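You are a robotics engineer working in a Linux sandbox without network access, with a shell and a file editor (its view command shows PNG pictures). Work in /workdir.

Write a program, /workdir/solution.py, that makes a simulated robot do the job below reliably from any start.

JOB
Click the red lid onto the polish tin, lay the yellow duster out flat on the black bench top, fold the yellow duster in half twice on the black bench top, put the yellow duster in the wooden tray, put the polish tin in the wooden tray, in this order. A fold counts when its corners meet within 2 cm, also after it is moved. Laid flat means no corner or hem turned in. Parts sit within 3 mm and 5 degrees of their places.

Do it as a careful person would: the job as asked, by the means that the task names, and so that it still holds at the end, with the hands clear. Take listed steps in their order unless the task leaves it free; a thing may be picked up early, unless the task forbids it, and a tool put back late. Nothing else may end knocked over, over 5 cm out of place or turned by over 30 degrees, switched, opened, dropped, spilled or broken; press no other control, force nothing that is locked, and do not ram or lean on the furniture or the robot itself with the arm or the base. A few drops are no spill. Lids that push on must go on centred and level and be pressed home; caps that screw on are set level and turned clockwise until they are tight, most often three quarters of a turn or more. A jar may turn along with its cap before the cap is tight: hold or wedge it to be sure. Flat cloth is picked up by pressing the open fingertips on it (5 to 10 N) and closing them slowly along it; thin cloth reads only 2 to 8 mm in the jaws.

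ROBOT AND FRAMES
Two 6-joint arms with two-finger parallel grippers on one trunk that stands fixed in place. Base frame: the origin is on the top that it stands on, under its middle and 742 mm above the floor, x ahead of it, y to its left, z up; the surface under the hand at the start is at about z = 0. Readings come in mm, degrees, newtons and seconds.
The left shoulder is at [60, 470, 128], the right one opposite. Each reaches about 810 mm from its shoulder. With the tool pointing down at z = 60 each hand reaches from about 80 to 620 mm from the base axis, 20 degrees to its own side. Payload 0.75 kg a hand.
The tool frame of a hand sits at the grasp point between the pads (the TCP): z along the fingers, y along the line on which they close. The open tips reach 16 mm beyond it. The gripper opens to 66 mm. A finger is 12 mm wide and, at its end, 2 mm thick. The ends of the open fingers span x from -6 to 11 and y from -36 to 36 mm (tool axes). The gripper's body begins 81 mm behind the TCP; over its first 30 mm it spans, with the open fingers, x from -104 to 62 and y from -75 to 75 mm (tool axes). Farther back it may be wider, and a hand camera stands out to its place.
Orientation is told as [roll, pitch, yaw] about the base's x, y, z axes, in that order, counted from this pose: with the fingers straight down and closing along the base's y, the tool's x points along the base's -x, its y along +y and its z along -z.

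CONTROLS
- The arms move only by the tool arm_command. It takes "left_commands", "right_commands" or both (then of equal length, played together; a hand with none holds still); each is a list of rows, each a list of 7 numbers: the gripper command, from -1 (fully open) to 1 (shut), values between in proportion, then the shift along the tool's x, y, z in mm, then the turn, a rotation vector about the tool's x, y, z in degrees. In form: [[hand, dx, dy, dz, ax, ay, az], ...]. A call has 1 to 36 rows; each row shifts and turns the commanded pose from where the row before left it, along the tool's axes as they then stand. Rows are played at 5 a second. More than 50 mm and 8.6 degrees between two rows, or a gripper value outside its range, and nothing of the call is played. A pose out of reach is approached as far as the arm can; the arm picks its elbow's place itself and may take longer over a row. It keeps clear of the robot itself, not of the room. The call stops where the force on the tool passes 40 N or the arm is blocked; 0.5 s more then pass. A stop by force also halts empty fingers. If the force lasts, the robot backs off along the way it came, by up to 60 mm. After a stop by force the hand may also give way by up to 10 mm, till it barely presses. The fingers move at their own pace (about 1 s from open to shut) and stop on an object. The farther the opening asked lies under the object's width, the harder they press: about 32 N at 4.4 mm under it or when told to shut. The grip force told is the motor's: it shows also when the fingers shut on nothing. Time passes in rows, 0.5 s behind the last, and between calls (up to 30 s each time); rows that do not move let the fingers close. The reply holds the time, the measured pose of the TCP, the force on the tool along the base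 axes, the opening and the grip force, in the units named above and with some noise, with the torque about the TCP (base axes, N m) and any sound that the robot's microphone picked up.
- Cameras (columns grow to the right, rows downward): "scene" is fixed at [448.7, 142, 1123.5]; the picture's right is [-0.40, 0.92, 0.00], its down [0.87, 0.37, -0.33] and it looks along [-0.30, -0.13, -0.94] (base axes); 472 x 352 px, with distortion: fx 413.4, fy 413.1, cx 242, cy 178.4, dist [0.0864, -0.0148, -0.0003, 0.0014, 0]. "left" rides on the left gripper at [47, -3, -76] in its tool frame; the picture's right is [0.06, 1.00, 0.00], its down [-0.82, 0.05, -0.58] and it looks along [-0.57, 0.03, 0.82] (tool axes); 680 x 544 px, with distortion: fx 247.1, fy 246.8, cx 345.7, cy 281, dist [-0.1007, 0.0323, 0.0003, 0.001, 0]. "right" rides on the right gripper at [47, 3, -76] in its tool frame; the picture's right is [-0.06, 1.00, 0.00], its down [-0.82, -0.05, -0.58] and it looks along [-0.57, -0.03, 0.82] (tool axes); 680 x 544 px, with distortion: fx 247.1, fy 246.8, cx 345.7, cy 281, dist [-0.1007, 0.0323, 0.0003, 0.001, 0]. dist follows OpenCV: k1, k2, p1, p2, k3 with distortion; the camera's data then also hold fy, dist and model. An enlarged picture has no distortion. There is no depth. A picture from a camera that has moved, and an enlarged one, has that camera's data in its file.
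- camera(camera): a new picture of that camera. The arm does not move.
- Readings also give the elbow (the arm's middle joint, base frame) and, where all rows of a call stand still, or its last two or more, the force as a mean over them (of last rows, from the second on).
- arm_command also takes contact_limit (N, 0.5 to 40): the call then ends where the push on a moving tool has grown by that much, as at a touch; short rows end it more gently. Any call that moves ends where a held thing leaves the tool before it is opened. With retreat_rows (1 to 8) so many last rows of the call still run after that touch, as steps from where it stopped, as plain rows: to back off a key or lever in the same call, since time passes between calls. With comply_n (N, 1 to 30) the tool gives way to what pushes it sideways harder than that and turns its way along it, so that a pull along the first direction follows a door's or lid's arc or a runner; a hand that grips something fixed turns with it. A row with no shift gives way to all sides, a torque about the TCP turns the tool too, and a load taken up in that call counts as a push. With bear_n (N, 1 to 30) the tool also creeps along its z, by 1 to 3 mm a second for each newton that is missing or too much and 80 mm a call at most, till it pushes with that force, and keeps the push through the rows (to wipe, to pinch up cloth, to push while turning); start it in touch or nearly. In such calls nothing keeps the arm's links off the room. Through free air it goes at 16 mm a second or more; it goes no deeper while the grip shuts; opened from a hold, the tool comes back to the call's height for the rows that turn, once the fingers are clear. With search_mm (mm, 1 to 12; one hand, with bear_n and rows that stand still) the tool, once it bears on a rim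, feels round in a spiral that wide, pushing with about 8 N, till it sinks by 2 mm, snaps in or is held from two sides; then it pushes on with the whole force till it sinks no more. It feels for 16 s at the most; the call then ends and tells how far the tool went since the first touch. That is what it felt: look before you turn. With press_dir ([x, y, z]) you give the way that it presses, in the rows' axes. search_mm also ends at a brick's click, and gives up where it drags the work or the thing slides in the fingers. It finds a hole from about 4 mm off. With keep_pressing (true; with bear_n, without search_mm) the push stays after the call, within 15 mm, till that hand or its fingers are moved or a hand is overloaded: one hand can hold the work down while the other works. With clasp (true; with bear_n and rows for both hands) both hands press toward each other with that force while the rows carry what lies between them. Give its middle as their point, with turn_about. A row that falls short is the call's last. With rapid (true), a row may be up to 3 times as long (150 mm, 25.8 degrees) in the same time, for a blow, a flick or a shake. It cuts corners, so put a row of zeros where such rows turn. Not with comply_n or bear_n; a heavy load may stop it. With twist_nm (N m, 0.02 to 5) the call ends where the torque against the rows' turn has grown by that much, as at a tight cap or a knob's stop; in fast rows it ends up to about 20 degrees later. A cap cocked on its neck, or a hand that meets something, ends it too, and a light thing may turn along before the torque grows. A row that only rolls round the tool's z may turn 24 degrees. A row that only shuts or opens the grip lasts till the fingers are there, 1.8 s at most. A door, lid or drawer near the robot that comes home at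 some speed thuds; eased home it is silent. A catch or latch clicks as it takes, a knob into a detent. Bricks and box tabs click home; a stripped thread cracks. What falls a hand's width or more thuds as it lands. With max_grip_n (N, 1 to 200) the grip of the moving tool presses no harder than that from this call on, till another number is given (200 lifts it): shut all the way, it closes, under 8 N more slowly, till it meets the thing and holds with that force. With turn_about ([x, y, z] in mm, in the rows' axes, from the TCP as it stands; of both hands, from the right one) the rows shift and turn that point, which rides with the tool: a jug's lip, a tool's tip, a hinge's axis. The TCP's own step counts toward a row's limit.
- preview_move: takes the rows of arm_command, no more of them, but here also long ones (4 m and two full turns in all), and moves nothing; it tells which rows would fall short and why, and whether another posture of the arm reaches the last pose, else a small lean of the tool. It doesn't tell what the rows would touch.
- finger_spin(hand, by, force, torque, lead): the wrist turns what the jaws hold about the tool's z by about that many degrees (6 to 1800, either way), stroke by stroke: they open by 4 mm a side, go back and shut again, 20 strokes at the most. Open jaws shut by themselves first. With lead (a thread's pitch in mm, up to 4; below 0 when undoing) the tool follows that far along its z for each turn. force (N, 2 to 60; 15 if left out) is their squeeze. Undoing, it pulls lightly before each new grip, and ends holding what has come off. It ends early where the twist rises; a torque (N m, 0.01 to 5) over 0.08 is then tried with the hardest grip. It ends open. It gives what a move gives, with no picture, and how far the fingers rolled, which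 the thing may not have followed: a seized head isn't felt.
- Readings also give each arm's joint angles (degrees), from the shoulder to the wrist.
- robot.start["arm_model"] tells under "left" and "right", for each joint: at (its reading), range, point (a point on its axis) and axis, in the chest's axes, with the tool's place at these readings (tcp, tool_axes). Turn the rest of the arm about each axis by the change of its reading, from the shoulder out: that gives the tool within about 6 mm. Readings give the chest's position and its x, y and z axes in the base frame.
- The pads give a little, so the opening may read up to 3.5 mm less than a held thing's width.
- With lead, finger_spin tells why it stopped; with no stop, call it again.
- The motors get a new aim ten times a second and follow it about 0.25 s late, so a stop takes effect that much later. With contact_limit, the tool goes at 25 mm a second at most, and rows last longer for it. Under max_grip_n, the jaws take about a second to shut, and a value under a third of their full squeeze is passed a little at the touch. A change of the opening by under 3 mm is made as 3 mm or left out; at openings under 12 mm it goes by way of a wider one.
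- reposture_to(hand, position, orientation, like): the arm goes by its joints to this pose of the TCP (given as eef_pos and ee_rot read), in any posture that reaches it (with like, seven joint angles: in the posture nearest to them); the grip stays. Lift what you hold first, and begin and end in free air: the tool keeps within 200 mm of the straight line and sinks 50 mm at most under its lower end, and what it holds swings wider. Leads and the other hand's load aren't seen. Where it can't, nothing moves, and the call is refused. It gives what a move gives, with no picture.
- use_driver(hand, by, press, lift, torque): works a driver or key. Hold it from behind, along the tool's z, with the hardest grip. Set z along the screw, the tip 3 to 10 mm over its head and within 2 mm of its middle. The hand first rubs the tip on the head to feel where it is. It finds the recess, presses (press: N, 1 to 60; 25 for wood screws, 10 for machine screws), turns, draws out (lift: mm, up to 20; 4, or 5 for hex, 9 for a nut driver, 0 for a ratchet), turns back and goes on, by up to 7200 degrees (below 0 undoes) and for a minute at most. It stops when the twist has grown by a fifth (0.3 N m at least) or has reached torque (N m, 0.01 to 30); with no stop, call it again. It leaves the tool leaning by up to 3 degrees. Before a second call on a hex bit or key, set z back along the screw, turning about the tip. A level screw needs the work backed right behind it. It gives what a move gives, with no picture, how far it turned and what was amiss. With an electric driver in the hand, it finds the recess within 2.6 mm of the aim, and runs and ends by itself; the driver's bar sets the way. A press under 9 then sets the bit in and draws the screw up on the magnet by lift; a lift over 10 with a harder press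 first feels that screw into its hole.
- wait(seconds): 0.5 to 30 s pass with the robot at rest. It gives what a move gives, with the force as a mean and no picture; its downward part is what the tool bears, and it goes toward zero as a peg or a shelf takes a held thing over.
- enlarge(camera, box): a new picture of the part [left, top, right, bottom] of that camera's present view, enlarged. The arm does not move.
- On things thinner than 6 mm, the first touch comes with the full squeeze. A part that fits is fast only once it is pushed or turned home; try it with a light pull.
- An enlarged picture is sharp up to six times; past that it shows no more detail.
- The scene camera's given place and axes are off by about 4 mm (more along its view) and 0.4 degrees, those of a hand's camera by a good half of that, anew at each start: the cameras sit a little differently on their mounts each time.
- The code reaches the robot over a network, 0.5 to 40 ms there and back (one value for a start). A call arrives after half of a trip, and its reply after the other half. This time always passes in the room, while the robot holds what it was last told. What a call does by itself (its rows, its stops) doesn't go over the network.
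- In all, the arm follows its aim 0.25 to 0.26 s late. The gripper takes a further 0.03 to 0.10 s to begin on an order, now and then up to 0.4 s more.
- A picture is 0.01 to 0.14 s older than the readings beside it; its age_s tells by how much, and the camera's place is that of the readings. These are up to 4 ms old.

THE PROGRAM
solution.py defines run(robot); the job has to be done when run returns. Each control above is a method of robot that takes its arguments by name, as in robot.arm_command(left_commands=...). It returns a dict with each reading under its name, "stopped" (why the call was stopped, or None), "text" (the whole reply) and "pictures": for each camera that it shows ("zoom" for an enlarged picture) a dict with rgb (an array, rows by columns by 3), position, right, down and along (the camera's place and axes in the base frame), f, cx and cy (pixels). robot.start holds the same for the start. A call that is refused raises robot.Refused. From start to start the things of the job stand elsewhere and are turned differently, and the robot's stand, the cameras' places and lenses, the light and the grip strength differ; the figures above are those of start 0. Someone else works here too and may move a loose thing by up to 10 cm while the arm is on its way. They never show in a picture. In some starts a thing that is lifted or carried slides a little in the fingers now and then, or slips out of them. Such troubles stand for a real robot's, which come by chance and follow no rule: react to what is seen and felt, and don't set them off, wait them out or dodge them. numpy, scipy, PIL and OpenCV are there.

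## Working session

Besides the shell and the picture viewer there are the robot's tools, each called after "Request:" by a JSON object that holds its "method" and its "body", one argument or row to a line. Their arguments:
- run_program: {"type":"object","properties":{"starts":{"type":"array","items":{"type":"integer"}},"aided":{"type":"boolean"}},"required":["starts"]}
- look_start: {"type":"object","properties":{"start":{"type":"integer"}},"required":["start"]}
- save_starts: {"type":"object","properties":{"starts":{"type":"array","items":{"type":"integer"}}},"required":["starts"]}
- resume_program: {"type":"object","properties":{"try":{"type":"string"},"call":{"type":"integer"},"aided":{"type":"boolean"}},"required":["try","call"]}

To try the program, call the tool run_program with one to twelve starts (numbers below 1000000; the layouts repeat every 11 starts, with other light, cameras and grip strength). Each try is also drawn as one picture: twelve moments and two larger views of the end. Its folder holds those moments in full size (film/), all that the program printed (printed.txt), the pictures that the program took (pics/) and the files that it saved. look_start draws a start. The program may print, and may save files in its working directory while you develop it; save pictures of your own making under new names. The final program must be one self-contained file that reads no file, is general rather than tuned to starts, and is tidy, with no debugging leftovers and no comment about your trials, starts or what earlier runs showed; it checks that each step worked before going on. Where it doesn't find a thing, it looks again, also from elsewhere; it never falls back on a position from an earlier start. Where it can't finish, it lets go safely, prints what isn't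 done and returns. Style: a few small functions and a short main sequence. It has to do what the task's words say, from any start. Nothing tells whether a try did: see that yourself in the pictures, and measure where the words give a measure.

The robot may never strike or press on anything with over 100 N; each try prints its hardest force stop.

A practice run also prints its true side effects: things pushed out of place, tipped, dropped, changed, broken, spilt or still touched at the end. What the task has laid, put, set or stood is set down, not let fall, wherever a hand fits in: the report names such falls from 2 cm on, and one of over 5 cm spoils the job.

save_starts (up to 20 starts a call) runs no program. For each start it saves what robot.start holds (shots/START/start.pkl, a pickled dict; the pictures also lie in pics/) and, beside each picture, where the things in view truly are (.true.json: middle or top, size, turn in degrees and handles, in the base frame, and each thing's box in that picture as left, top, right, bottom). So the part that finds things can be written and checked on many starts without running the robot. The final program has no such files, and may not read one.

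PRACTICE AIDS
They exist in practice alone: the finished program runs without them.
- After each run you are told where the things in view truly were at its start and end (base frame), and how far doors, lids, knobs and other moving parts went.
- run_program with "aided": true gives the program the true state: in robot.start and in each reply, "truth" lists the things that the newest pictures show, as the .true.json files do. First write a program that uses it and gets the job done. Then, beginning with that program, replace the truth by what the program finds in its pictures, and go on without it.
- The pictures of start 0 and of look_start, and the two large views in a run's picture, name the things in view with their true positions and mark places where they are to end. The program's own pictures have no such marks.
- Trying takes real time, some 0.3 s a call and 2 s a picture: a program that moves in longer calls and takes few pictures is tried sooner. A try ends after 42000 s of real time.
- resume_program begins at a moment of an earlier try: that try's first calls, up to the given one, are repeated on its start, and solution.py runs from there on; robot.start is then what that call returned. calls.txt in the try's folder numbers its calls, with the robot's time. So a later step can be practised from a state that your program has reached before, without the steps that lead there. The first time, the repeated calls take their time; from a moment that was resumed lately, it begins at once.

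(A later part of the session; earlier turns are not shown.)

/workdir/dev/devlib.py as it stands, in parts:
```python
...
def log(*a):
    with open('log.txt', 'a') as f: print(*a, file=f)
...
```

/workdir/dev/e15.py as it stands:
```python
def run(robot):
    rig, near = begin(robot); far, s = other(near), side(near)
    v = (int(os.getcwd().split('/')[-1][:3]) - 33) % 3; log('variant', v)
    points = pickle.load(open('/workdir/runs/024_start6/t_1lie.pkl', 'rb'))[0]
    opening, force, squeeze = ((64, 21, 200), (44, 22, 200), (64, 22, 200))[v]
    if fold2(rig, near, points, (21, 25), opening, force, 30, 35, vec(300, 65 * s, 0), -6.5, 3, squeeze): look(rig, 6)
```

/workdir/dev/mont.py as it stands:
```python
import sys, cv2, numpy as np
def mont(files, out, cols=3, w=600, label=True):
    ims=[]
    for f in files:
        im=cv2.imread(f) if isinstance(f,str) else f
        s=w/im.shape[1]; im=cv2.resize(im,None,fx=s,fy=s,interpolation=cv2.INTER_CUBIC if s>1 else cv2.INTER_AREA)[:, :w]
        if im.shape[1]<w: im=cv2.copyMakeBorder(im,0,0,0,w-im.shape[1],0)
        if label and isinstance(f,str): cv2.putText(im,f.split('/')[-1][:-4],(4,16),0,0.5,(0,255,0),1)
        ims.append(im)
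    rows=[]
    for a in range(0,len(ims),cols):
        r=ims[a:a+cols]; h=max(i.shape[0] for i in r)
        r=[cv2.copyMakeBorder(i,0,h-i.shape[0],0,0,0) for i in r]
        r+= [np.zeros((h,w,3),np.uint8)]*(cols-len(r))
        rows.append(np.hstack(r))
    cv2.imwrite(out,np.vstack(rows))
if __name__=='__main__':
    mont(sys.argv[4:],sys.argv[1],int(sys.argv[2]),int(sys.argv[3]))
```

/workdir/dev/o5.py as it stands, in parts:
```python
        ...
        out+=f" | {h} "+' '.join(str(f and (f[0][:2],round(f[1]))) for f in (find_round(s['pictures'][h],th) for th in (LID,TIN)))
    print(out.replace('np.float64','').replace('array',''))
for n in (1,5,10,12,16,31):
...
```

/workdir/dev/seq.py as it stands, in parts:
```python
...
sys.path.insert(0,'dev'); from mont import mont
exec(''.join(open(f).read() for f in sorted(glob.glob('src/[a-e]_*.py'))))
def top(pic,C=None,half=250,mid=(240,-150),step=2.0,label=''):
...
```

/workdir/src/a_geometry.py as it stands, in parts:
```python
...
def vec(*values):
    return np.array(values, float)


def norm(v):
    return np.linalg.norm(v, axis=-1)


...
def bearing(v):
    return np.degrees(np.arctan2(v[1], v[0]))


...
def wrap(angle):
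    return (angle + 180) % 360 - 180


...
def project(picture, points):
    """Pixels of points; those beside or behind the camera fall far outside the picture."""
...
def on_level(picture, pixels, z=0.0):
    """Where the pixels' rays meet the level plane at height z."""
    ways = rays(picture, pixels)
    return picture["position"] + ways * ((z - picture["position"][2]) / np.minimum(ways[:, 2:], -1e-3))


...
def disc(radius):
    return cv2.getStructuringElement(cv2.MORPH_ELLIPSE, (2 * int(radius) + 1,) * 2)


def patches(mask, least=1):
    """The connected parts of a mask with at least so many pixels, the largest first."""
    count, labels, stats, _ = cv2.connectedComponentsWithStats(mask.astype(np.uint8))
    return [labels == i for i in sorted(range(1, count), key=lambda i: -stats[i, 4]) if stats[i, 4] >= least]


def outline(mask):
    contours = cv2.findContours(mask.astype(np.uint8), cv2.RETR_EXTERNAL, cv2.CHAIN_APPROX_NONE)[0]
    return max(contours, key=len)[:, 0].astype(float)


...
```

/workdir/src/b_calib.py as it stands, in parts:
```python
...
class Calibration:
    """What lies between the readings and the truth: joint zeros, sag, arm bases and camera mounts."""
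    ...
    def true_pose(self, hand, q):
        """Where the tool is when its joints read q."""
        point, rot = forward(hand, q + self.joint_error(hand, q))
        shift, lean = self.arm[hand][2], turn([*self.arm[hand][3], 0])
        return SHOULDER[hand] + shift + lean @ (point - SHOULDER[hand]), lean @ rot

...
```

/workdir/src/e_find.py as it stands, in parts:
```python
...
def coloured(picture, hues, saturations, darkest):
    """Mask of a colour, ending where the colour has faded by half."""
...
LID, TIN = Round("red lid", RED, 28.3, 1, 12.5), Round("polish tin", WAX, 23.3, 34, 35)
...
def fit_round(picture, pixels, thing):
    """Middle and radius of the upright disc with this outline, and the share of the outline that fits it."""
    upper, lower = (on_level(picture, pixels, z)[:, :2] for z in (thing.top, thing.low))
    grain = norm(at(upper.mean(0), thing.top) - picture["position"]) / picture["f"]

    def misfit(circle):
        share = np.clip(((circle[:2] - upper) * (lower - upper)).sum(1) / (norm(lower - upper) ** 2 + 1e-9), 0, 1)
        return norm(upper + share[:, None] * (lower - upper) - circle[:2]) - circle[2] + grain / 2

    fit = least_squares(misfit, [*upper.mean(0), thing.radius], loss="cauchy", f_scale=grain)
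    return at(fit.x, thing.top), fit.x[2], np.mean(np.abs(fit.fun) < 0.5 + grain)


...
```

```bash
cd /workdir && for n in 0 1 2 5 6 7 8 9 10 12; do echo "== $n"; sed -n '/held guess/,/closed/p' runs/011_start$n/log.txt | sed -E 's/np.float64//; s/array//' | cut -c1-110 | tr '\n' '|' | tr -s ' ' | cut -c1-900; echo; done; sed -n '/held guess/,/closed/p' runs/011_start4/log.txt | tail -n +28 | cut -c1-100 | tr '\n' '|' | tr -s ' '; python3 dev/mont.py v/a.png 4 500 runs/011_start{0,3,4,7}/k_tinview.png; ls runs/011_start3/pics | head -60 | tr '\n' ' '
```

```text
== 0
held guess [0.7 0. 5.8]|tin [ 264.4 -379.5 35. ] found (([ 262.3, -379.8, 35. ]), (22.953413540428276))|held [1.3 1.2 5.1]| over [-0.3 0.3 0.4]| entering [ 0.2 -0.9 0.1] [-0.3, 0.8, 2.2]| down [-0. 0.3 0.2] [0.5, -0.3, 2.7]|press 5 [ 1. 2.2 16.6] |press 14 [ 1.1 2.2 16.5] |press 22 [ 1.6 2.3 15.5] heard: snap|closed 80.6|

== 1
held guess [0. 0. 5.7]|tin [ 330. -319.5 35. ] found (([ 329.5, -319.5, 35. ]), (23.959525377121945))|held [0.4 1.2 6.1]| over [-0.3 0.2 0.3]| entering [ 0.9 -0.7 0.7] [2.0, 0.5, 4.5]| down [ 0.2 -0.2 -1.1] [1.0, -0.1, 1.6]|press 5 [ 5.3 2.5 17.8] |press 14 [ 5.9 2.7 16.7] heard: snap|closed 42.6|

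== 2
held guess [-0.2 0. 5.2]|tin [ 290.9 -128.1 35. ] found (([ 290.6, -128.1, 35. ]), (24.12931184385603))|held [-0.2 0. 5.2]| over [-0.5 0. 0.5]| entering [ 0.7 -0.1 0.5] [2.0, 3.9, 1.2]| down [-0. -0.1 1.6] [1.3, -0.2, 1.9]|press 5 [ 0.6 0.6 17.3] |press 14 [ 0.8 1.1 17.3] |press 22 [ 1.7 2.5 16.4] heard: snap|closed 78.5|

== 5
held guess [-0.2 0. 5.4]|tin [ 342.1 -537.9 35. ] found (([ 342.2, -537.7, 35. ]), (23.921353483138677))|held [ 0.6 -0.5 4.1]| over [0.1 0.4 0.7]| entering [ 0.2 -0.1 0.8] [-1.4, 0.6, 5.8]| down [ 0. 0. -1.2] [1.5, 0.3, 2.4]|press 5 [ 0.1 -0.3 16. ] |press 14 [ 0.3 -0.6 14.9] heard: snap|closed 31.1|

== 6
held guess [-1. 0. 5.3]|tin [ 249.8 -211.9 35. ] found (([ 249.8, -211.7, 35. ]), (24.046797565700015))|held [-0.3 0.7 4.4]| over [ 0.4 -1. 0.6]| entering [0.6 0.7 2.1] [1.1, 0.8, 3.5]| down [-0.2 0.1 0.5] [1.1, -0.2, 4.5]|press 5 [ 0.4 1. 17. ] |press 14 [ 0.3 0.8 15.8] heard: snap|closed 83.6|

== 7
held guess [-0.8 0. 5.2]|tin [102.3 133.1 35. ] found (([102.2, 132.9, 35. ]), (24.24961149480309))|held [ 1.6 -1.3 4.4]| over [ 0. -0.2 0.8]| entering [-1. 1.3 0.1] [0.6, -0.7, 2.8]| down [-1.4 0.9 -0.8] [-0.6, -2.0, 4.3]|press 5 [ 0.3 -0.5 18.6] |press 14 [ 0.4 -1. 17.4] heard: snap|closed 94.5|

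== 8
held guess [-0.1 -0. 4.7]|tin [ 334.7 -382.6 35. ] found (([ 333.5, -383.1, 35. ]), (23.48450851338852))|held [1.2 0.1 3.6]| over [-0.3 -0. -0.4]| entering [ 0.6 -0.3 0.2] [1.1, -1.4, 2.1]| down [ 0.4 0.5 -0.3] [0.3, 0.1, 3.1]|press 5 [-0.7 0.1 17.4] |press 14 [-0.5 0.2 17.2] |press 22 [ 1.1 0.7 16.2] heard: snap|closed 77.6|

== 9
held guess [-0.5 0. 5.5]|tin [ 309.9 -304.1 35. ] found (([ 308.9, -304.4, 35. ]), (23.527175909971483))|held [0.1 0.3 4.7]| over [0.4 0. 0.8]| entering [-0. 0.8 0.2] [1.2, 1.0, 3.1]| down [ 0.8 0.1 -0.4] [0.9, 0.7, 2.3]|press 5 [ 0.7 0.8 17.2] |press 14 [ 0.5 0.6 16.1] heard: snap|closed 79.5|

== 10
held guess [-0.4 -0. 5.7]|tin [ 347.5 -262.9 35. ] found (([ 347.3, -262.8, 35. ]), (23.924258331795833))|held [ 0.6 -0.6 6. ]| over [0.6 0.2 0.1]| entering [-0.4 -0.6 0.2] [1.4, 1.2, 0.7]| down [-0.9 0.3 1.7] [0.8, 1.7, 2.6]|press 5 [-0.3 0.5 16.8] |press 14 [-0.2 0.8 16.1] heard: snap|closed 35.2|

== 12
held guess [-0.1 -0. 5. ]|tin [ 328.2 -320.2 35. ] found (([ 327.3, -320.8, 35. ]), (23.401630911815438))|held [1.7 0.8 4.5]| over [-0.2 0. 0.4]| entering [ 0.5 -0.8 1.7] [0.8, 0.0, 1.2]| down [1.3 1.3 0.1] [0.9, 0.0, 3.2]|press 5 [ 0.8 0.8 17.7] |press 14 [ 0.9 1. 16.8] heard: snap|closed 31.9|

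held guess [-0.5 -0. 4.9]|tin [ 294.5 -209.1 35. ] found (array([ 294.1, -208.6, 35. ]), np.float64(24.015855512917124))|held [-0.5 -0. 4.9]| over [ 0.2 -0.4 0.7]| entering [0.3 0.5 1.6] [0.2, -0.4, 6.8]| down [1.7 0.4 4.1] [0.3, -1.3, 10.3]| over [-0.6 0.4 -0.2]| entering [1.8 0.9 3.1] [0.6, 1.4, 2.3]| down [1.2 1.2 5.6] [-0.5, -0.9, 12.5]| over [ 0. 0.3 -0.3]| entering [-0.5 0.3 0.9] [0.1, 0.9, 2.5]| down [-0.8 0.5 4.6] [-3.4, -2.6, 13.4]| over [-0.1 -0.3 -0.6]| entering [1.7 2. 2.4] [1.3, 0.0, 3.3]| down [2.1 1.9 4.7] [1.2, 1.5, 11.7]| over [-0.5 -0.2 0.1]| entering [0.3 2. 2. ] [1.4, 0.1, 2.1]| down [1. 2. 4.3] [-1.2, 0.8, 11.5]| over [ 0.2 -0.1 0.9]| entering [0.8 0.1 1.1] [0.8, 0.6, 2.4]| down [0.4 1.3 4.8] [0.7, -0.4, 12.8]| over [-0.5 -0.7 0.1]| entering [-0.9 -1.7 0.3] [-0.2, -0.4, 1.7]| down [-0.6 -1.5 3.7] [0.2, -1.0, 14.7]| over [-0.2 -0.5 -0.2]| entering [1. 1.1 3.7] [1.4, 2.5, 2.7]| down [0.5 1.5 4.6] [0.2, 0.7, 9.9]|held guess [-0. -0. 5.]|tin [ 288.2 -215.4 35. ] found (array([ 287.9, -215.1, 35. ]), np.float64(23.97050531887967))|held [-0. -0. 5.]| over [-0.3 -0.3 0.2]| entering [0.3 0.4 0.7] [0.2, 1.7, 2.9]| down [ 0.6 -0.2 -1. ] [0.4, 1.2, 3.0]|press 5 [ 0.1 -0.1 16.7] |press 14 [ 0.3 0.2 16.5] |press 22 [ 0.7 0.9 15.9] heard: snap|closed 206.1|000_left.json 000_left.png 000_right.json 000_right.png 000_scene.json 000_scene.png 002_scene.json 002_scene.png 004_zoom.json 004_zoom.png 005_zoom.json 005_zoom.png 006_zoom.json 006_zoom.png 008_right.json 008_right.png 011_right.json 011_right.png 013_right.json 013_right.png 015_right.json 015_right.png 018_right.json 018_right.png 020_right.json 020_right.png 022_right.json 022_right.png 025_right.json 025_right.png 028_left.json 028_left.png 031_left.json 031_left.png 033_left.json 033_left.png 035_left.json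 035_left.png 038_left.json 038_left.png 040_left.json 040_left.png 042_left.json 042_left.png 045_scene.json 045_scene.png 048_right.json 048_right.png 049_scene.json 049_scene.png 050_left.json 050_left.png 051_right.json 051_right.png 054_scene.json 054_scene.png 057_right.json 057_right.png 068_right.json 068_right.png 
```

View /workdir/v/a.png

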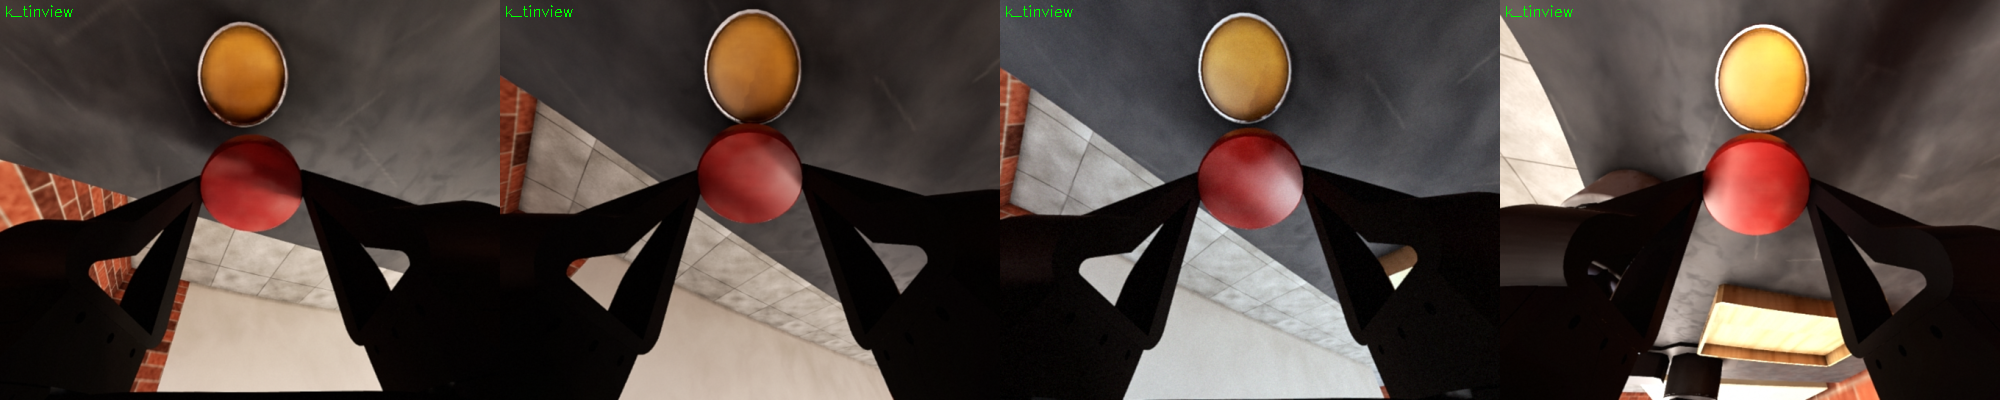

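```bash
cd /workdir && cat > dev/o6.py <<'EOF'
import glob,pickle
from scipy.ndimage import gaussian_filter1d, maximum_filter1d
exec(''.join(open(f).read() for f in sorted(glob.glob('src/[a-e]_*.py'))))
np.set_printoptions(precision=0,suppress=True,linewidth=200)
def evened(points):
    points = gaussian_filter1d(points[::int(np.sign(cv2.contourArea(np.float32(points[:, :2]), True)))], 1.0, axis=0, mode="wrap")
    way = np.r_[0, np.cumsum(norm(np.diff(points, axis=0)))]
    return np.column_stack([np.interp(np.arange(0, way[-1], 2), way, column) for column in points.T])
def bends(points, reach):
    before, after = points - np.roll(points, reach // 2, 0), np.roll(points, -reach // 2, 0) - points
    return wrap(bearing(after.T) - bearing(before.T))
rows=[]
for f in sorted(glob.glob('runs/011_start*/t_*lie.pkl')):
    if f.endswith('t_1lie.pkl'): continue
    pts,C=pickle.load(open(f,'rb')); pic=pickle.load(open(f.replace('t_','k_').replace('stark_','start_'),'rb')); P=evened(pts)
    Cs=on_level(pic,project(pic,C),pts[0,2])
    b=bends(P,16); k=np.flatnonzero((np.abs(b)==maximum_filter1d(np.abs(b),13,mode='wrap'))&(np.abs(b)>22))
    for j,i in enumerate(k):
        if b[i]<50: continue
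        d=norm(Cs[:,:2]-P[i,:2]); runs=sorted([norm(P[k[j-1]]-P[i]),norm(P[k[(j+1)%len(k)]]-P[i])])
        rows.append((d.min(),bends(P,6)[i],b[i],bends(P,40)[i],*runs,f[14:].replace('/t_',':')[:-7]))
R=np.array([r[:-1] for r in rows])
for r in sorted(rows,key=lambda r:-r[5]):
    if r[5]>140: print(('TRUE ' if r[0]<9 else 'near ' if r[0]<22 else 'false'),np.array(r[:-1]),r[-1],end='   |' if (k:=getattr(evened,'n',0))%3<2 else '\n'); evened.n=k+1
EOF
python3 dev/o6.py
```

```text
false [ 48.  38.  60.  63.  45. 343.] 2:6   |false [ 88.  33.  54.  52.  81. 334.] 5:6   |TRUE  [  0.  66. 109. 114. 282. 334.] 5:6
false [ 53.  42.  60.  60.  50. 333.] 2:7   |false [ 75.  59.  81.  97. 139. 323.] 7:3   |false [ 57.  56.  76.  76.  57. 323.] 7:3
near  [ 10.  68.  86.  90. 282. 317.] 6:6   |false [ 42.  65.  94.  93.  43. 317.] 6:6   |TRUE  [  1.  70.  83.  88. 310. 315.] 6:8
TRUE  [  7.  91.  89.  88. 293. 315.] 6:8   |TRUE  [  1.  70.  84.  88. 310. 315.] 6:7   |TRUE  [  7.  83.  86.  87. 295. 315.] 6:7
TRUE  [  8.  43.  74.  84. 302. 314.] 3:7   |TRUE  [  8.  38.  66.  80.  41. 314.] 3:7   |TRUE  [  6.  58.  73.  82. 305. 313.] 3:8
TRUE  [  4.  53.  75.  93.  46. 313.] 3:8   |near  [ 20.  76.  97.  94. 272. 312.] 1:8   |near  [ 19.  58.  72.  83. 277. 312.] 1:8
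near  [ 10.  74.  94.  93. 281. 312.] 6:5   |false [ 41.  65.  94.  91. 240. 312.] 6:5   |false [ 96.  46.  60.  64.  87. 311.] 5:5
TRUE  [  7.  72. 104. 111.  38. 311.] 5:5   |TRUE  [  5.  40.  69.  76. 310. 311.] 6:8   |TRUE  [  4.  22.  59.  78. 293. 311.] 6:8
TRUE  [  8.  55.  70.  81. 293. 310.] 12:8   |TRUE  [  4.  77.  85.  87. 297. 310.] 12:8   |TRUE  [  3.  50.  74.  86. 286. 310.] 2:8
TRUE  [  4.  52.  77.  83. 293. 310.] 2:8   |false [ 24.  62.  90.  91. 278. 310.] 1:6   |near  [ 10.  99. 140. 157.  51. 310.] 1:6
TRUE  [  5.  39.  70.  77. 307. 310.] 6:7   |near  [  9.  66.  80.  85. 236. 309.] 1:4   |near  [ 10.  58.  74.  84. 293. 308.] 12:8
TRUE  [  9.  42.  69.  82. 297. 308.] 12:8   |TRUE  [  2.  56.  81.  85. 271. 308.] 9:8   |TRUE  [  6.  53.  78.  83. 278. 308.] 9:8
TRUE  [  2.  68.  83.  85. 283. 308.] 9:7   |TRUE  [  6.  52.  74.  74. 301. 308.] 9:7   |TRUE  [  3.  65.  83.  88. 242. 308.] 6:4
near  [ 14.  38.  55.  72.  59. 308.] 6:4   |near  [ 15.  48.  68.  82. 271. 308.] 9:8   |near  [  9.  67.  81.  86. 278. 308.] 9:8
TRUE  [  7.  57.  71.  80. 258. 308.] 1:7   |TRUE  [  9.  58.  79.  86. 281. 308.] 1:7   |false [ 73.  47.  59.  62. 147. 307.] 2:4
near  [ 11.  48.  68. 100. 295. 307.] 2:4   |TRUE  [  4.  28.  58.  78. 295. 307.] 6:7   |near  [ 10.  54.  77.  83. 170. 307.] 12:7
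TRUE  [  8.  47.  75.  85. 272. 307.] 12:7   |TRUE  [  2.  46.  71.  82. 298. 306.] 9:6   |TRUE  [  4.  50.  77.  88. 282. 306.] 9:6
TRUE  [  2.  41.  64.  81. 282. 306.] 6:6   |TRUE  [  2.  69.  84.  83. 169. 306.] 6:6   |TRUE  [  7.  75.  91.  84. 277. 306.] 1:8
near  [ 14.  37.  57.  73. 272. 306.] 1:8   |TRUE  [  2.  66.  82.  84.  36. 306.] 10:6   |TRUE  [  3.  44.  73.  83. 192. 306.] 10:6
TRUE  [  6.  64.  87.  82. 266. 306.] 1:6   |near  [ 11.  71.  83.  86. 278. 306.] 1:6   |TRUE  [  4.  58.  71.  89.  45. 305.] 3:8
false [ 77.  44.  59.  61. 147. 305.] 2:5   |near  [ 10.  58.  69.  95. 289. 305.] 2:5   |TRUE  [  3.  64.  83.  84.  33. 304.] 10:5
TRUE  [  6.  59.  75.  82. 189. 304.] 10:5   |TRUE  [  5.  55.  73.  83. 162. 302.] 8:4   |TRUE  [  5.  64.  75.  83. 115. 302.] 8:4
TRUE  [  5.  58.  72.  92.  42. 302.] 3:7   |false [ 77.  75. 124.  44.  14. 302.] 3:6   |false [ 72.  48.  91.  63.  24. 302.] 3:6
TRUE  [  7.  64.  85.  84. 249. 301.] 9:7   |TRUE  [  4.  63.  95.  96. 258. 298.] 9:6   |false [114.  33.  51.  56. 100. 296.] 7:7
false [ 39.  29.  59.  88.  34. 296.] 7:7   |false [ 63.  53.  72.  74.  62. 295.] 1:3   |TRUE  [  1.  60.  80.  87. 151. 295.] 2:4
TRUE  [  7. 109.  96.  71.  19. 293.] 2:8   |false [ 66.  49.  82. 107.  75. 290.] 12:4   |TRUE  [  9.  64.  76.  84. 154. 290.] 12:4
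TRUE  [  2.  49.  76.  84.  45. 289.] 2:5   |TRUE  [  7.  91. 112.  91.  29. 286.] 2:8   |TRUE  [  6.  57.  76.  65.  34. 283.] 9:7
false [ 49.  66.  78.  75.  72. 282.] 0:3   |false [ 32.  73.  84.  86. 121. 282.] 0:3   |TRUE  [  4.  36.  64.  79. 281. 282.] 5:6
TRUE  [  3.  35.  63.  80.  46. 281.] 6:5   |false [ 84.  34.  55.  56.  61. 281.] 4:4   |near  [ 21.  54.  85.  84. 281. 281.] 1:7
TRUE  [  7.  63.  82.  88. 277. 281.] 8:5   |TRUE  [  6.  51.  71.  83. 206. 281.] 8:5   |near  [ 17.  63.  81.  89. 277. 279.] 8:6
near  [ 17.  68.  92.  90. 275. 278.] 8:8   |TRUE  [  7.  51.  71.  79. 203. 278.] 8:8   |near  [ 17.  82.  95.  89. 275. 278.] 8:7
TRUE  [  6.  58.  73.  80. 202. 278.] 8:7   |TRUE  [  7.  67.  81.  80. 204. 277.] 8:6   |near  [ 16.  39.  67.  82. 124. 273.] 10:8
false [ 31.  60.  73.  71.  37. 272.] 12:7   |TRUE  [  2.  53.  81. 117. 156. 272.] 5:3   |false [ 41.  46.  50.  47.  41. 269.] 4:5
false [ 99.  36.  58.  67.  70. 269.] 4:5   |TRUE  [  7.  51.  78.  78. 225. 269.] 10:7   |false [ 64.  53.  60.  62.  47. 268.] 6:3
TRUE  [  3.  75.  99. 101.  51. 266.] 1:6   |TRUE  [  2.  65.  84.  86. 240. 260.] 6:5   |TRUE  [  6.  48.  68.  84.  91. 259.] 3:6
TRUE  [  7.  60.  79.  95.  57. 259.] 3:6   |false [ 23.  49.  61.  63.  29. 258.] 1:7   |TRUE  [  7.  54.  54.  54.  34. 256.] 10:8
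TRUE  [  5.  52.  73.  83. 196. 256.] 10:8   |TRUE  [  5.  42.  51.  52.  40. 254.] 10:7   |TRUE  [  8.  51.  70.  83. 197. 254.] 10:7
false [ 39.  51.  72.  89.  36. 251.] 1:2   |near  [ 11.  11.  52.  67.  27. 249.] 3:8   |false [ 74.  49.  60.  70. 102. 242.] 3:3
false [ 28.  22.  56.  39.  25. 242.] 3:3   |false [ 57.  36.  56.  73.  29. 242.] 1:5   |TRUE  [  8.  61.  77.  84. 201. 242.] 1:5
false [ 57.  43.  51.  47.  62. 242.] 6:4   |false [ 60.  22.  51.  67.  39. 236.] 1:4   |false [ 56.  48.  90.  85.  25. 235.] 0:5
false [ 55.  47.  90.  85.  25. 234.] 0:4   |false [ 56.  53.  91.  85.  27. 234.] 0:6   |false [ 55.  47.  90.  85.  25. 234.] 0:7
false [ 56.  50.  90.  85.  25. 232.] 0:8   |false [ 74.  49.  62.  72. 101. 231.] 3:4   |near  [ 13.  69.  85.  91.  45. 231.] 7:5
near  [ 10.  45.  51.  53.  26. 231.] 7:5   |near  [ 13.  69.  85.  91.  45. 230.] 7:4   |TRUE  [  6.  67.  83.  90.  51. 226.] 1:3
false [ 64.  42.  53.  61.  41. 226.] 1:3   |false [ 34.  41.  64.  76. 108. 225.] 10:7   |false [ 40.  27.  58.  87.  31. 223.] 12:4
false [ 72.  41.  57.  41.  37. 218.] 4:7   |false [109.  86.  70.  54.  49. 216.] 2:3   |false [ 71.  65.  70.  99. 181. 215.] 10:2
false [ 55.  47.  60.  47.  24. 212.] 4:5   |false [ 37.  74.  81.  88.  26. 207.] 8:3   |near  [ 10.  86. 114. 145.  29. 203.] 10:3
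false [ 74.  30.  57.  58.  39. 201.] 7:2   |false [ 96.  39.  51.  58. 175. 201.] 6:3   |TRUE  [  1.  57.  76.  87. 137. 201.] 6:3
false [ 29.  74.  91. 109.  24. 201.] 5:4   |false [ 46.  37.  57.  53. 130. 201.] 5:5   |TRUE  [  5.  44.  71.  81. 116. 196.] 5:4
false [ 86.  62.  80. 109.  27. 196.] 10:2   |TRUE  [  8.  57.  81.  86.  59. 196.] 10:2   |TRUE  [  8.  56.  71.  83.  93. 194.] 12:5
near  [  9.  53.  72.  81. 118. 192.] 12:6   |false [ 65.  32.  50.  46.  45. 192.] 4:6   |TRUE  [  2.  62.  86. 100.  39. 192.] 4:6
false [ 49.  43.  80.  72.  18. 187.] 4:8   |false [ 59.  52.  62.  64.  47. 187.] 4:8   |false [ 50.  51.  70.  71.  55. 182.] 1:2
false [ 40.  41.  60.  74.  69. 173.] 0:5   |TRUE  [  1.  90.  68.  75.  57. 173.] 7:3   |TRUE  [  5.  84.  60.  24.  16. 173.] 7:3
false [ 40.  40.  62.  74.  68. 171.] 0:6   |near  [ 22.  37.  57.  21.  19. 169.] 6:6   |false [ 63.  36.  51.  41.  35. 166.] 4:4
false [107.  34.  51.  67.  38. 163.] 1:4   |false [ 40.  40.  60.  74.  69. 161.] 0:7   |false [ 40.  41.  60.  74.  69. 161.] 0:4
false [ 40.  43.  60.  74.  69. 161.] 0:8   |TRUE  [  5.  54.  86.  98.  33. 160.] 5:8   |false [ 46.  58.  69.  40. 114. 160.] 5:8
false [ 75.  33.  50.  47.  41. 157.] 9:2   |false [ 75.  45.  70.  85.  55. 156.] 3:8   |false [ 50.  52.  69.  80.  41. 156.] 12:3
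near  [ 21.  62.  74.  63.  29. 156.] 8:3   |false [ 50.  44.  67.  80.  41. 154.] 12:2   |TRUE  [  3.  45.  71.  86. 131. 153.] 2:3
false [117. 106. 131.  57.  16. 153.] 2:3   |false [105.  63.  73.  60.  36. 152.] 5:4   |false [ 55.  66.  68.  61.  76. 152.] 4:6
TRUE  [  4.  41.  61.  72.  69. 152.] 4:6   |false [114. 100. 108.   3.  17. 151.] 3:7   |false [ 40.  54.  61.  15.  20. 151.] 2:4
TRUE  [  6.  67.  93. 120.  49. 151.] 3:5   |false [ 87.  65.  98.  50.  13. 151.] 3:5   |false [ 54.  53.  60.  51.  33. 148.] 4:4
TRUE  [  2.  48.  61.  71.  77. 148.] 4:4   |near  [ 10.  57.  94. 100.  27. 147.] 6:3   |false [ 54.  85.  90.  90.  25. 145.] 8:2
false [ 34.  73.  67.  73.  32. 143.] 3:3   |
```

```bash
cd /workdir && python3 - <<'EOF'
import json,glob,pickle,numpy as np
for n in range(11):
    T=json.load(open(f'shots/{n}/pics/000_scene.true.json'))['things']
    g=lambda nm:[t for t in T if t['name']==nm and 'centre' in t]
    tr=g('wooden tray')[0]; b=[t for t in T if 'bench' in t['name']][0]
    print(n,'tray',tr['centre'][:2],tr['yaw'],'tin',[t['centre'][:2] for t in g('polish tin')],'lid',[t['centre'][:2] for t in g('polish tin lid')],'heap',[t['centre'][:2] for t in g('yellow duster')],'bench',b['top'],b['size'],b['yaw'])
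EOF
ls -d runs/02[1-3]*; cut -c1-200 runs/023_start6/log.txt | tail -22; python3 dev/mont.py v/a.png 3 640 runs/023_start6/k_*slide*.png runs/023_start6/k_4lie.png runs/023_start6/k_3lie.png
```

```text
0 tray [218.0, 224.0] 96.0 tin [[277.0, -281.0]] lid [[351.0, -390.0]] heap [[-152.0, -170.0]] bench [90.0, -100.0, 0.0] [1280.0, 620.0] 90.0
1 tray [145.0, 232.0] 97.0 tin [[333.0, -314.0]] lid [[255.0, -461.0]] heap [[-141.0, -60.0]] bench [90.0, 0.0, 0.0] [1280.0, 620.0] 90.0
2 tray [203.0, 213.0] 86.0 tin [[290.0, -128.0]] lid [[280.0, -232.0]] heap [[-142.0, -60.0]] bench [90.0, 0.0, 0.0] [1280.0, 620.0] 90.0
runs/021_start6
runs/022_start6
runs/023_start6
   duster shut [[91, -171, 3], [98, -175, 3], [352, -166, 10], [355, -161, 7]] open 0.38 top 32.0
   lifted [2.9, 2.5]
hang t=347.5 real=199 left p=[110.4   4.9 171.6] z=[-0.02, -0.49, -0.87] F=[1.4, -12.9, 0.5] w=2.9 q=[-81.1   3.7 101.5  -8.5  45.7  12.7] 
hang t=347.5 real=199 right p=[ 111.3 -137.   176.5] z=[0.0, 0.52, -0.86] F=[2.2, 10.5, -0.9] w=2.5 q=[ 75.9 -21.7 127.1  12.5  45.  -15.6] 
   duster hang [[106, -83, 4], [101, -150, 33], [139, -139, 35], [170, -65, 8]] open 0.13 top 181.0
laid t=350.9 real=252 left p=[294.8   3.9  30.6] z=[-0.01, -0.53, -0.85] F=[-6.1, 2.2, 2.5] w=3.0 q=[-56.1  25.7  99.4 -35.9  32.2  60. ] 
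laid t=350.9 real=252 right p=[ 296.5 -136.8   24.2] z=[-0.01, 0.52, -0.86] F=[-5.1, 0.0, 4.3] w=3.0 q=[ 42.4  11.6 123.8  50.4  31.5 -82.9] 
   duster laid [[131, -55, 9], [175, -148, 1], [185, -126, 1], [212, -70, 1]] open 0.26 top 38.0
   duster LIE 2  t=357.0 area=27.1 [[134, -45, 9], [170, -139, 1], [183, -118, 1], [215, -64, 1]] open 0.29 top 38.0
   pinched left [-0.3 -1.2  3.9] -> [ 1.7 -7.   3.7] turn [ 0.  -0.   0.2] 8.5 [-1.9, 2.6, 17.5] None 366.4
   duster shut [[135, -23, 7], [168, -118, 1], [182, -102, 1], [218, -50, 1]] open 0.26 top 42.0
   lifted [3.4]
slide [260.6  14.6   0. ] [132.9 107.    0. ]
slide1 t=370.7 real=450 left p=[133.4  85.8  69.8] z=[0.0, -0.08, -1.0] F=[1.0, -6.9, -1.4] w=3.4 q=[-78.3  10.1 108.7  -2.2  56.8 -79.8] 
   duster  [[60, -11, 8], [140, -64, 1], [145, -39, 1], [140, 24, 1]] open 0.25 top 79.0
slide2 t=372.1 real=471 left p=[132.7 153.2  71. ] z=[0.01, -0.09, -1.0] F=[0.9, -5.9, -0.8] w=3.4 q=[-75.9  -1.6 123.9  -2.6  52.4 -77.8] 
   duster  [[47, 51, 2], [96, 3, 1], [119, 20, 1], [112, 74, 4]] open 0.24 top 85.0
slide3 t=373.4 real=490 left p=[130.4 211.8  44. ] z=[0.0, -0.1, -1.0] F=[0.5, -5.4, -1.3] w=3.4 q=[-73.   -8.4 138.   -3.4  44.7 -73.9] 
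   duster  [[38, 103, 33], [92, 66, 12], [110, 82, 13], [92, 108, 14]] open 0.25 top 56.0
slide4 t=375.0 real=511 left p=[126.3 274.9  38.3] z=[0.01, -0.1, -0.99] F=[0.1, -2.4, -0.6] w=3.4 q=[-68.8 -19.4 149.9  -3.9  43.8 -69.2] 
   duster  [[35, 157, 11], [84, 117, 7], [106, 128, 7], [90, 167, 9]] open 0.27 top 51.0
   duster LIE 3  t=380.2 area=28.0 [[35, 157, 11], [84, 118, 7], [106, 128, 7], [90, 167, 9]] open 0.28 top 36.0Traceback (most recent call last):
  File "<stdin>", line 5, in <module>
IndexError: list index out of range
[ WARN:0@0.075] global loadsave.cpp:275 findDecoder imread_('runs/023_start6/k_4lie.png'): can't open/read file: check file path/integrity
Traceback (most recent call last):
  File "/workdir/dev/mont.py", line 18, in <module>
    mont(sys.argv[4:],sys.argv[1],int(sys.argv[2]),int(sys.argv[3]))
    ~~~~^^^^^^^^^^^^^^^^^^^^^^^^^^^^^^^^^^^^^^^^^^^^^^^^^^^^^^^^^^^^
  File "/workdir/dev/mont.py", line 6, in mont
    s=w/im.shape[1]; im=cv2.resize(im,None,fx=s,fy=s,interpolation=cv2.INTER_CUBIC if s>1 else cv2.INTER_AREA)[:, :w]
        ^^^^^^^^
AttributeError: 'NoneType' object has no attribute 'shape'
```

View /workdir/v/a.png

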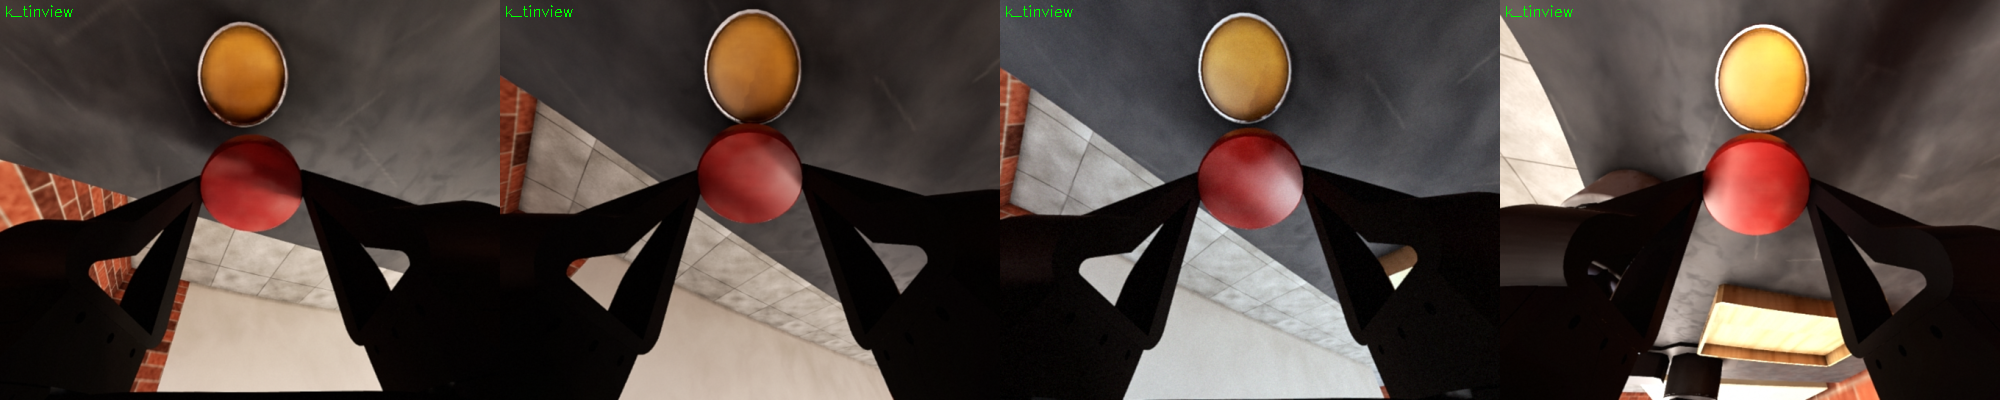

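```bash
cd /workdir && python3 - <<'EOF'
import json,glob,pickle,numpy as np
for n in range(11):
    T=sum([json.load(open(f))['things'] for f in glob.glob(f'shots/{n}/pics/*.true.json')],[])
    g=lambda nm:[(t['centre'][:2],t.get('yaw')) for t in T if t['name']==nm and 'centre' in t][:1]
    b=[t for t in T if 'bench' in t['name']][0]
    print(n,'tray',g('wooden tray'),'tin',g('polish tin'),'lid',g('polish tin lid'),'heap',g('yellow duster'),'bench',b['top'][:2],b['yaw'])
EOF
sed -n 1,12p runs/023_start6/printed.txt; cat runs/033_start6/calls.txt | tail -5; tail -25 runs/011_start3/printed.txt
```

```text
0 tray [([218.0, 224.0], 96.0)] tin [([277.0, -281.0], 155.0)] lid [([351.0, -390.0], 147.0)] heap [([-152.0, -170.0], None)] bench [90.0, -100.0] 90.0
1 tray [([145.0, 232.0], 97.0)] tin [([333.0, -314.0], 115.0)] lid [([255.0, -461.0], 87.0)] heap [([-141.0, -60.0], None)] bench [90.0, 0.0] 90.0
2 tray [([203.0, 213.0], 86.0)] tin [([290.0, -128.0], 77.0)] lid [([280.0, -232.0], 141.0)] heap [([-142.0, -60.0], None)] bench [90.0, 0.0] 90.0
3 tray [] tin [([287.0, -219.0], -111.0)] lid [([325.0, -465.0], -121.0)] heap [([-170.0, -111.0], None)] bench [90.0, -100.0] 90.0
4 tray [([213.0, 179.0], 85.0)] tin [([314.0, -193.0], 44.0)] lid [([216.0, -525.0], -7.0)] heap [([-140.0, -101.0], None)] bench [90.0, -100.0] 90.0
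5 tray [([188.0, 238.0], 107.0)] tin [([343.0, -540.0], 112.0)] lid [([269.0, -383.0], -113.0)] heap [([-134.0, -170.0], None)] bench [90.0, -100.0] 90.0
6 tray [] tin [([251.0, -212.0], 168.0)] lid [([300.0, -333.0], -88.0)] heap [([-196.0, -110.0], None)] bench [90.0, -100.0] 90.0
7 tray [([235.0, -248.0], -97.0)] tin [([100.0, 133.0], 92.0)] lid [([64.0, 254.0], 35.0)] heap [([487.0, 30.0], None)] bench [260.0, -50.0] -90.0
8 tray [([132.0, 213.0], 95.0)] tin [([337.0, -382.0], -163.0)] lid [([313.0, -189.0], -130.0)] heap [([-141.0, -80.0], None)] bench [90.0, 0.0] 90.0
9 tray [([206.0, 222.0], 104.0)] tin [([309.0, -303.0], 141.0)] lid [([295.0, -422.0], -18.0)] heap [([-132.0, -77.0], None)] bench [90.0, 0.0] 90.0
10 tray [([189.0, 247.0], 99.0)] tin [([343.0, -267.0], 96.0)] lid [([268.0, -511.0], 130.0)] heap [([-189.0, -143.0], None)] bench [90.0, -100.0] 90.0
290 358.0 s arm_command
291 361.1 s arm_command
292 361.1 s camera
293 361.2 s enlarge
294 361.2 s camera
```

```bash
cd /workdir && cat > dev/o7.py <<'EOF'
import glob,pickle,re,sys
exec(''.join(open(f).read() for f in sorted(glob.glob('src/[a-e]_*.py'))))
sys.path.insert(0,'dev'); from mont import mont
np.set_printoptions(precision=1,suppress=True,linewidth=200); ims=[]
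for n in (0,1,2,3,4,5,6,7,8,9,10,12):
    pic=pickle.load(open(f'runs/011_start{n}/k_tinview.pkl','rb')); cal=Calibration(pickle.load(open(sorted(glob.glob(f'runs/0[01]*_start{n}/cal.pkl'))[-1],'rb'))[1])
    g=vec(*map(float,re.findall(r'held guess \[(.*?)\]',open(f'runs/011_start{n}/log.txt').read())[-1].split()))
    point,rot=cal.true_pose(pic['camera'],pic['joints']); top=(point+rot@g)[2]; out=[]; im=pic['rgb'][...,::-1].copy()
    for hues,sat in (((-18,10),0.3),((-25,24),0.16)):
        th=LID._replace(low=top-11.5,top=top,colour=(hues,(sat,1),0.1))
        m=cv2.morphologyEx(np.uint8(coloured(pic,*th.colour)),cv2.MORPH_OPEN,disc(1)); u,v=np.int32(project(pic,point+rot@g)[0])
        P=[p for p in patches(m,50) if p[v,u]]
        if not P: out.append(None); continue
        mid,r,share=fit_round(pic,outline(P[0]),th); out.append((rot.T@(mid-point)-g,round(r,2),round(share,2),rot.T@(pic['position']+(mid-pic['position'])*27.9/r-point)-g))
        for x,y in np.int32(outline(P[0])): im[y,x]=(0,255,0) if sat>0.2 else (255,255,0)
    print(n,g,*out); ims.append(im[0:340,245:445])
mont(ims,'v/a.png',6,330)
EOF
python3 dev/o7.py | sed 's/array//g; s/np.float64//g'
```

```text
0 [0.7 0.  5.8] (([ 0.2,  1.2, -0. ]), (28.14), (0.82), ([ 0.6,  1.2, -0.7])) (([51. , -7.7, -0. ]), (32.15), (0.04), ([ 50.9,  -5.9, -11.2]))
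1 [0.  0.  5.7] (([0.6, 1.3, 0. ]), (27.77), (0.83), ([0.4, 1.2, 0.4])) (([0.7, 1.3, 0. ]), (27.92), (0.95), ([ 0.7,  1.3, -0. ]))
2 [-0.2  0.   5.2] (([0.7, 0.6, 0. ]), (28.0), (0.65), ([ 0.9,  0.6, -0.3])) (([ 0.8,  0.8, -0. ]), (28.19), (1.0), ([ 1.3,  0.8, -0.8]))
3 [-0.5  0.   7.6] (([ 3.2, -0.5,  0. ]), (27.41), (0.85), ([ 2.4, -0.6,  1.5])) (([30.7, 58.2, -0.1]), (39.08), (0.09), ([ 35.3,  42.7, -23.9]))
4 [-0. -0.  5.] (([ 1.1,  1.2, -0. ]), (27.78), (0.65), ([0.9, 1.2, 0.3])) (([ 1.2,  1.3, -0. ]), (27.97), (1.0), ([ 1.3,  1.4, -0.2]))
5 [-0.2  0.   5.4] (([-0.1, -0.5, -0. ]), (28.36), (0.77), ([ 0.8, -0.5, -1.3])) (([-314.1, -228. ,   -4.8]), (371.42), (0.1), ([ 23.7, -16.1, -75.1]))
6 [-1.   0.   5.3] (([ 0.2,  0.6, -0. ]), (28.22), (0.87), ([ 0.7,  0.7, -0.9])) (([ 0.3,  0.7, -0. ]), (28.32), (0.99), ([ 1. ,  0.7, -1.2]))
7 [-0.8  0.   5.2] (([ 1.9, -1.2,  0. ]), (28.21), (0.71), ([ 2.4, -1.3, -0.8])) (([-69.1, 141. ,  -1.2]), (130.59), (0.05), ([ 24.9,  26.3, -63.1]))
8 [-0.1 -0.   4.7] (([ 0.6,  0. , -0. ]), (28.31), (0.77), ([ 1.3,  0.1, -1.1])) (([ 0.6, -0. , -0. ]), (28.48), (0.88), ([ 1.6,  0. , -1.6]))
9 [-0.5  0.   5.5] (([ 0.1,  0.3, -0. ]), (28.17), (0.81), ([ 0.6,  0.3, -0.8])) (([ 0.2,  0.3, -0. ]), (28.37), (0.91), ([ 1. ,  0.3, -1.4]))
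10 [-0.4 -0.   5.7] (([ 1.2, -0.6,  0. ]), (27.79), (0.79), ([ 1. , -0.6,  0.3])) (([ 3.9, -1. ,  0.1]), (30.56), (0.26), ([ 7.6, -0.6, -7.2]))
12 [-0.1 -0.   5. ] (([1.5, 0.8, 0. ]), (28.09), (0.78), ([ 1.8,  0.8, -0.5])) (([137.9, -32.3,   1.7]), (113.36), (0.08), ([ 70.9,  -5.1, -61.2]))
```

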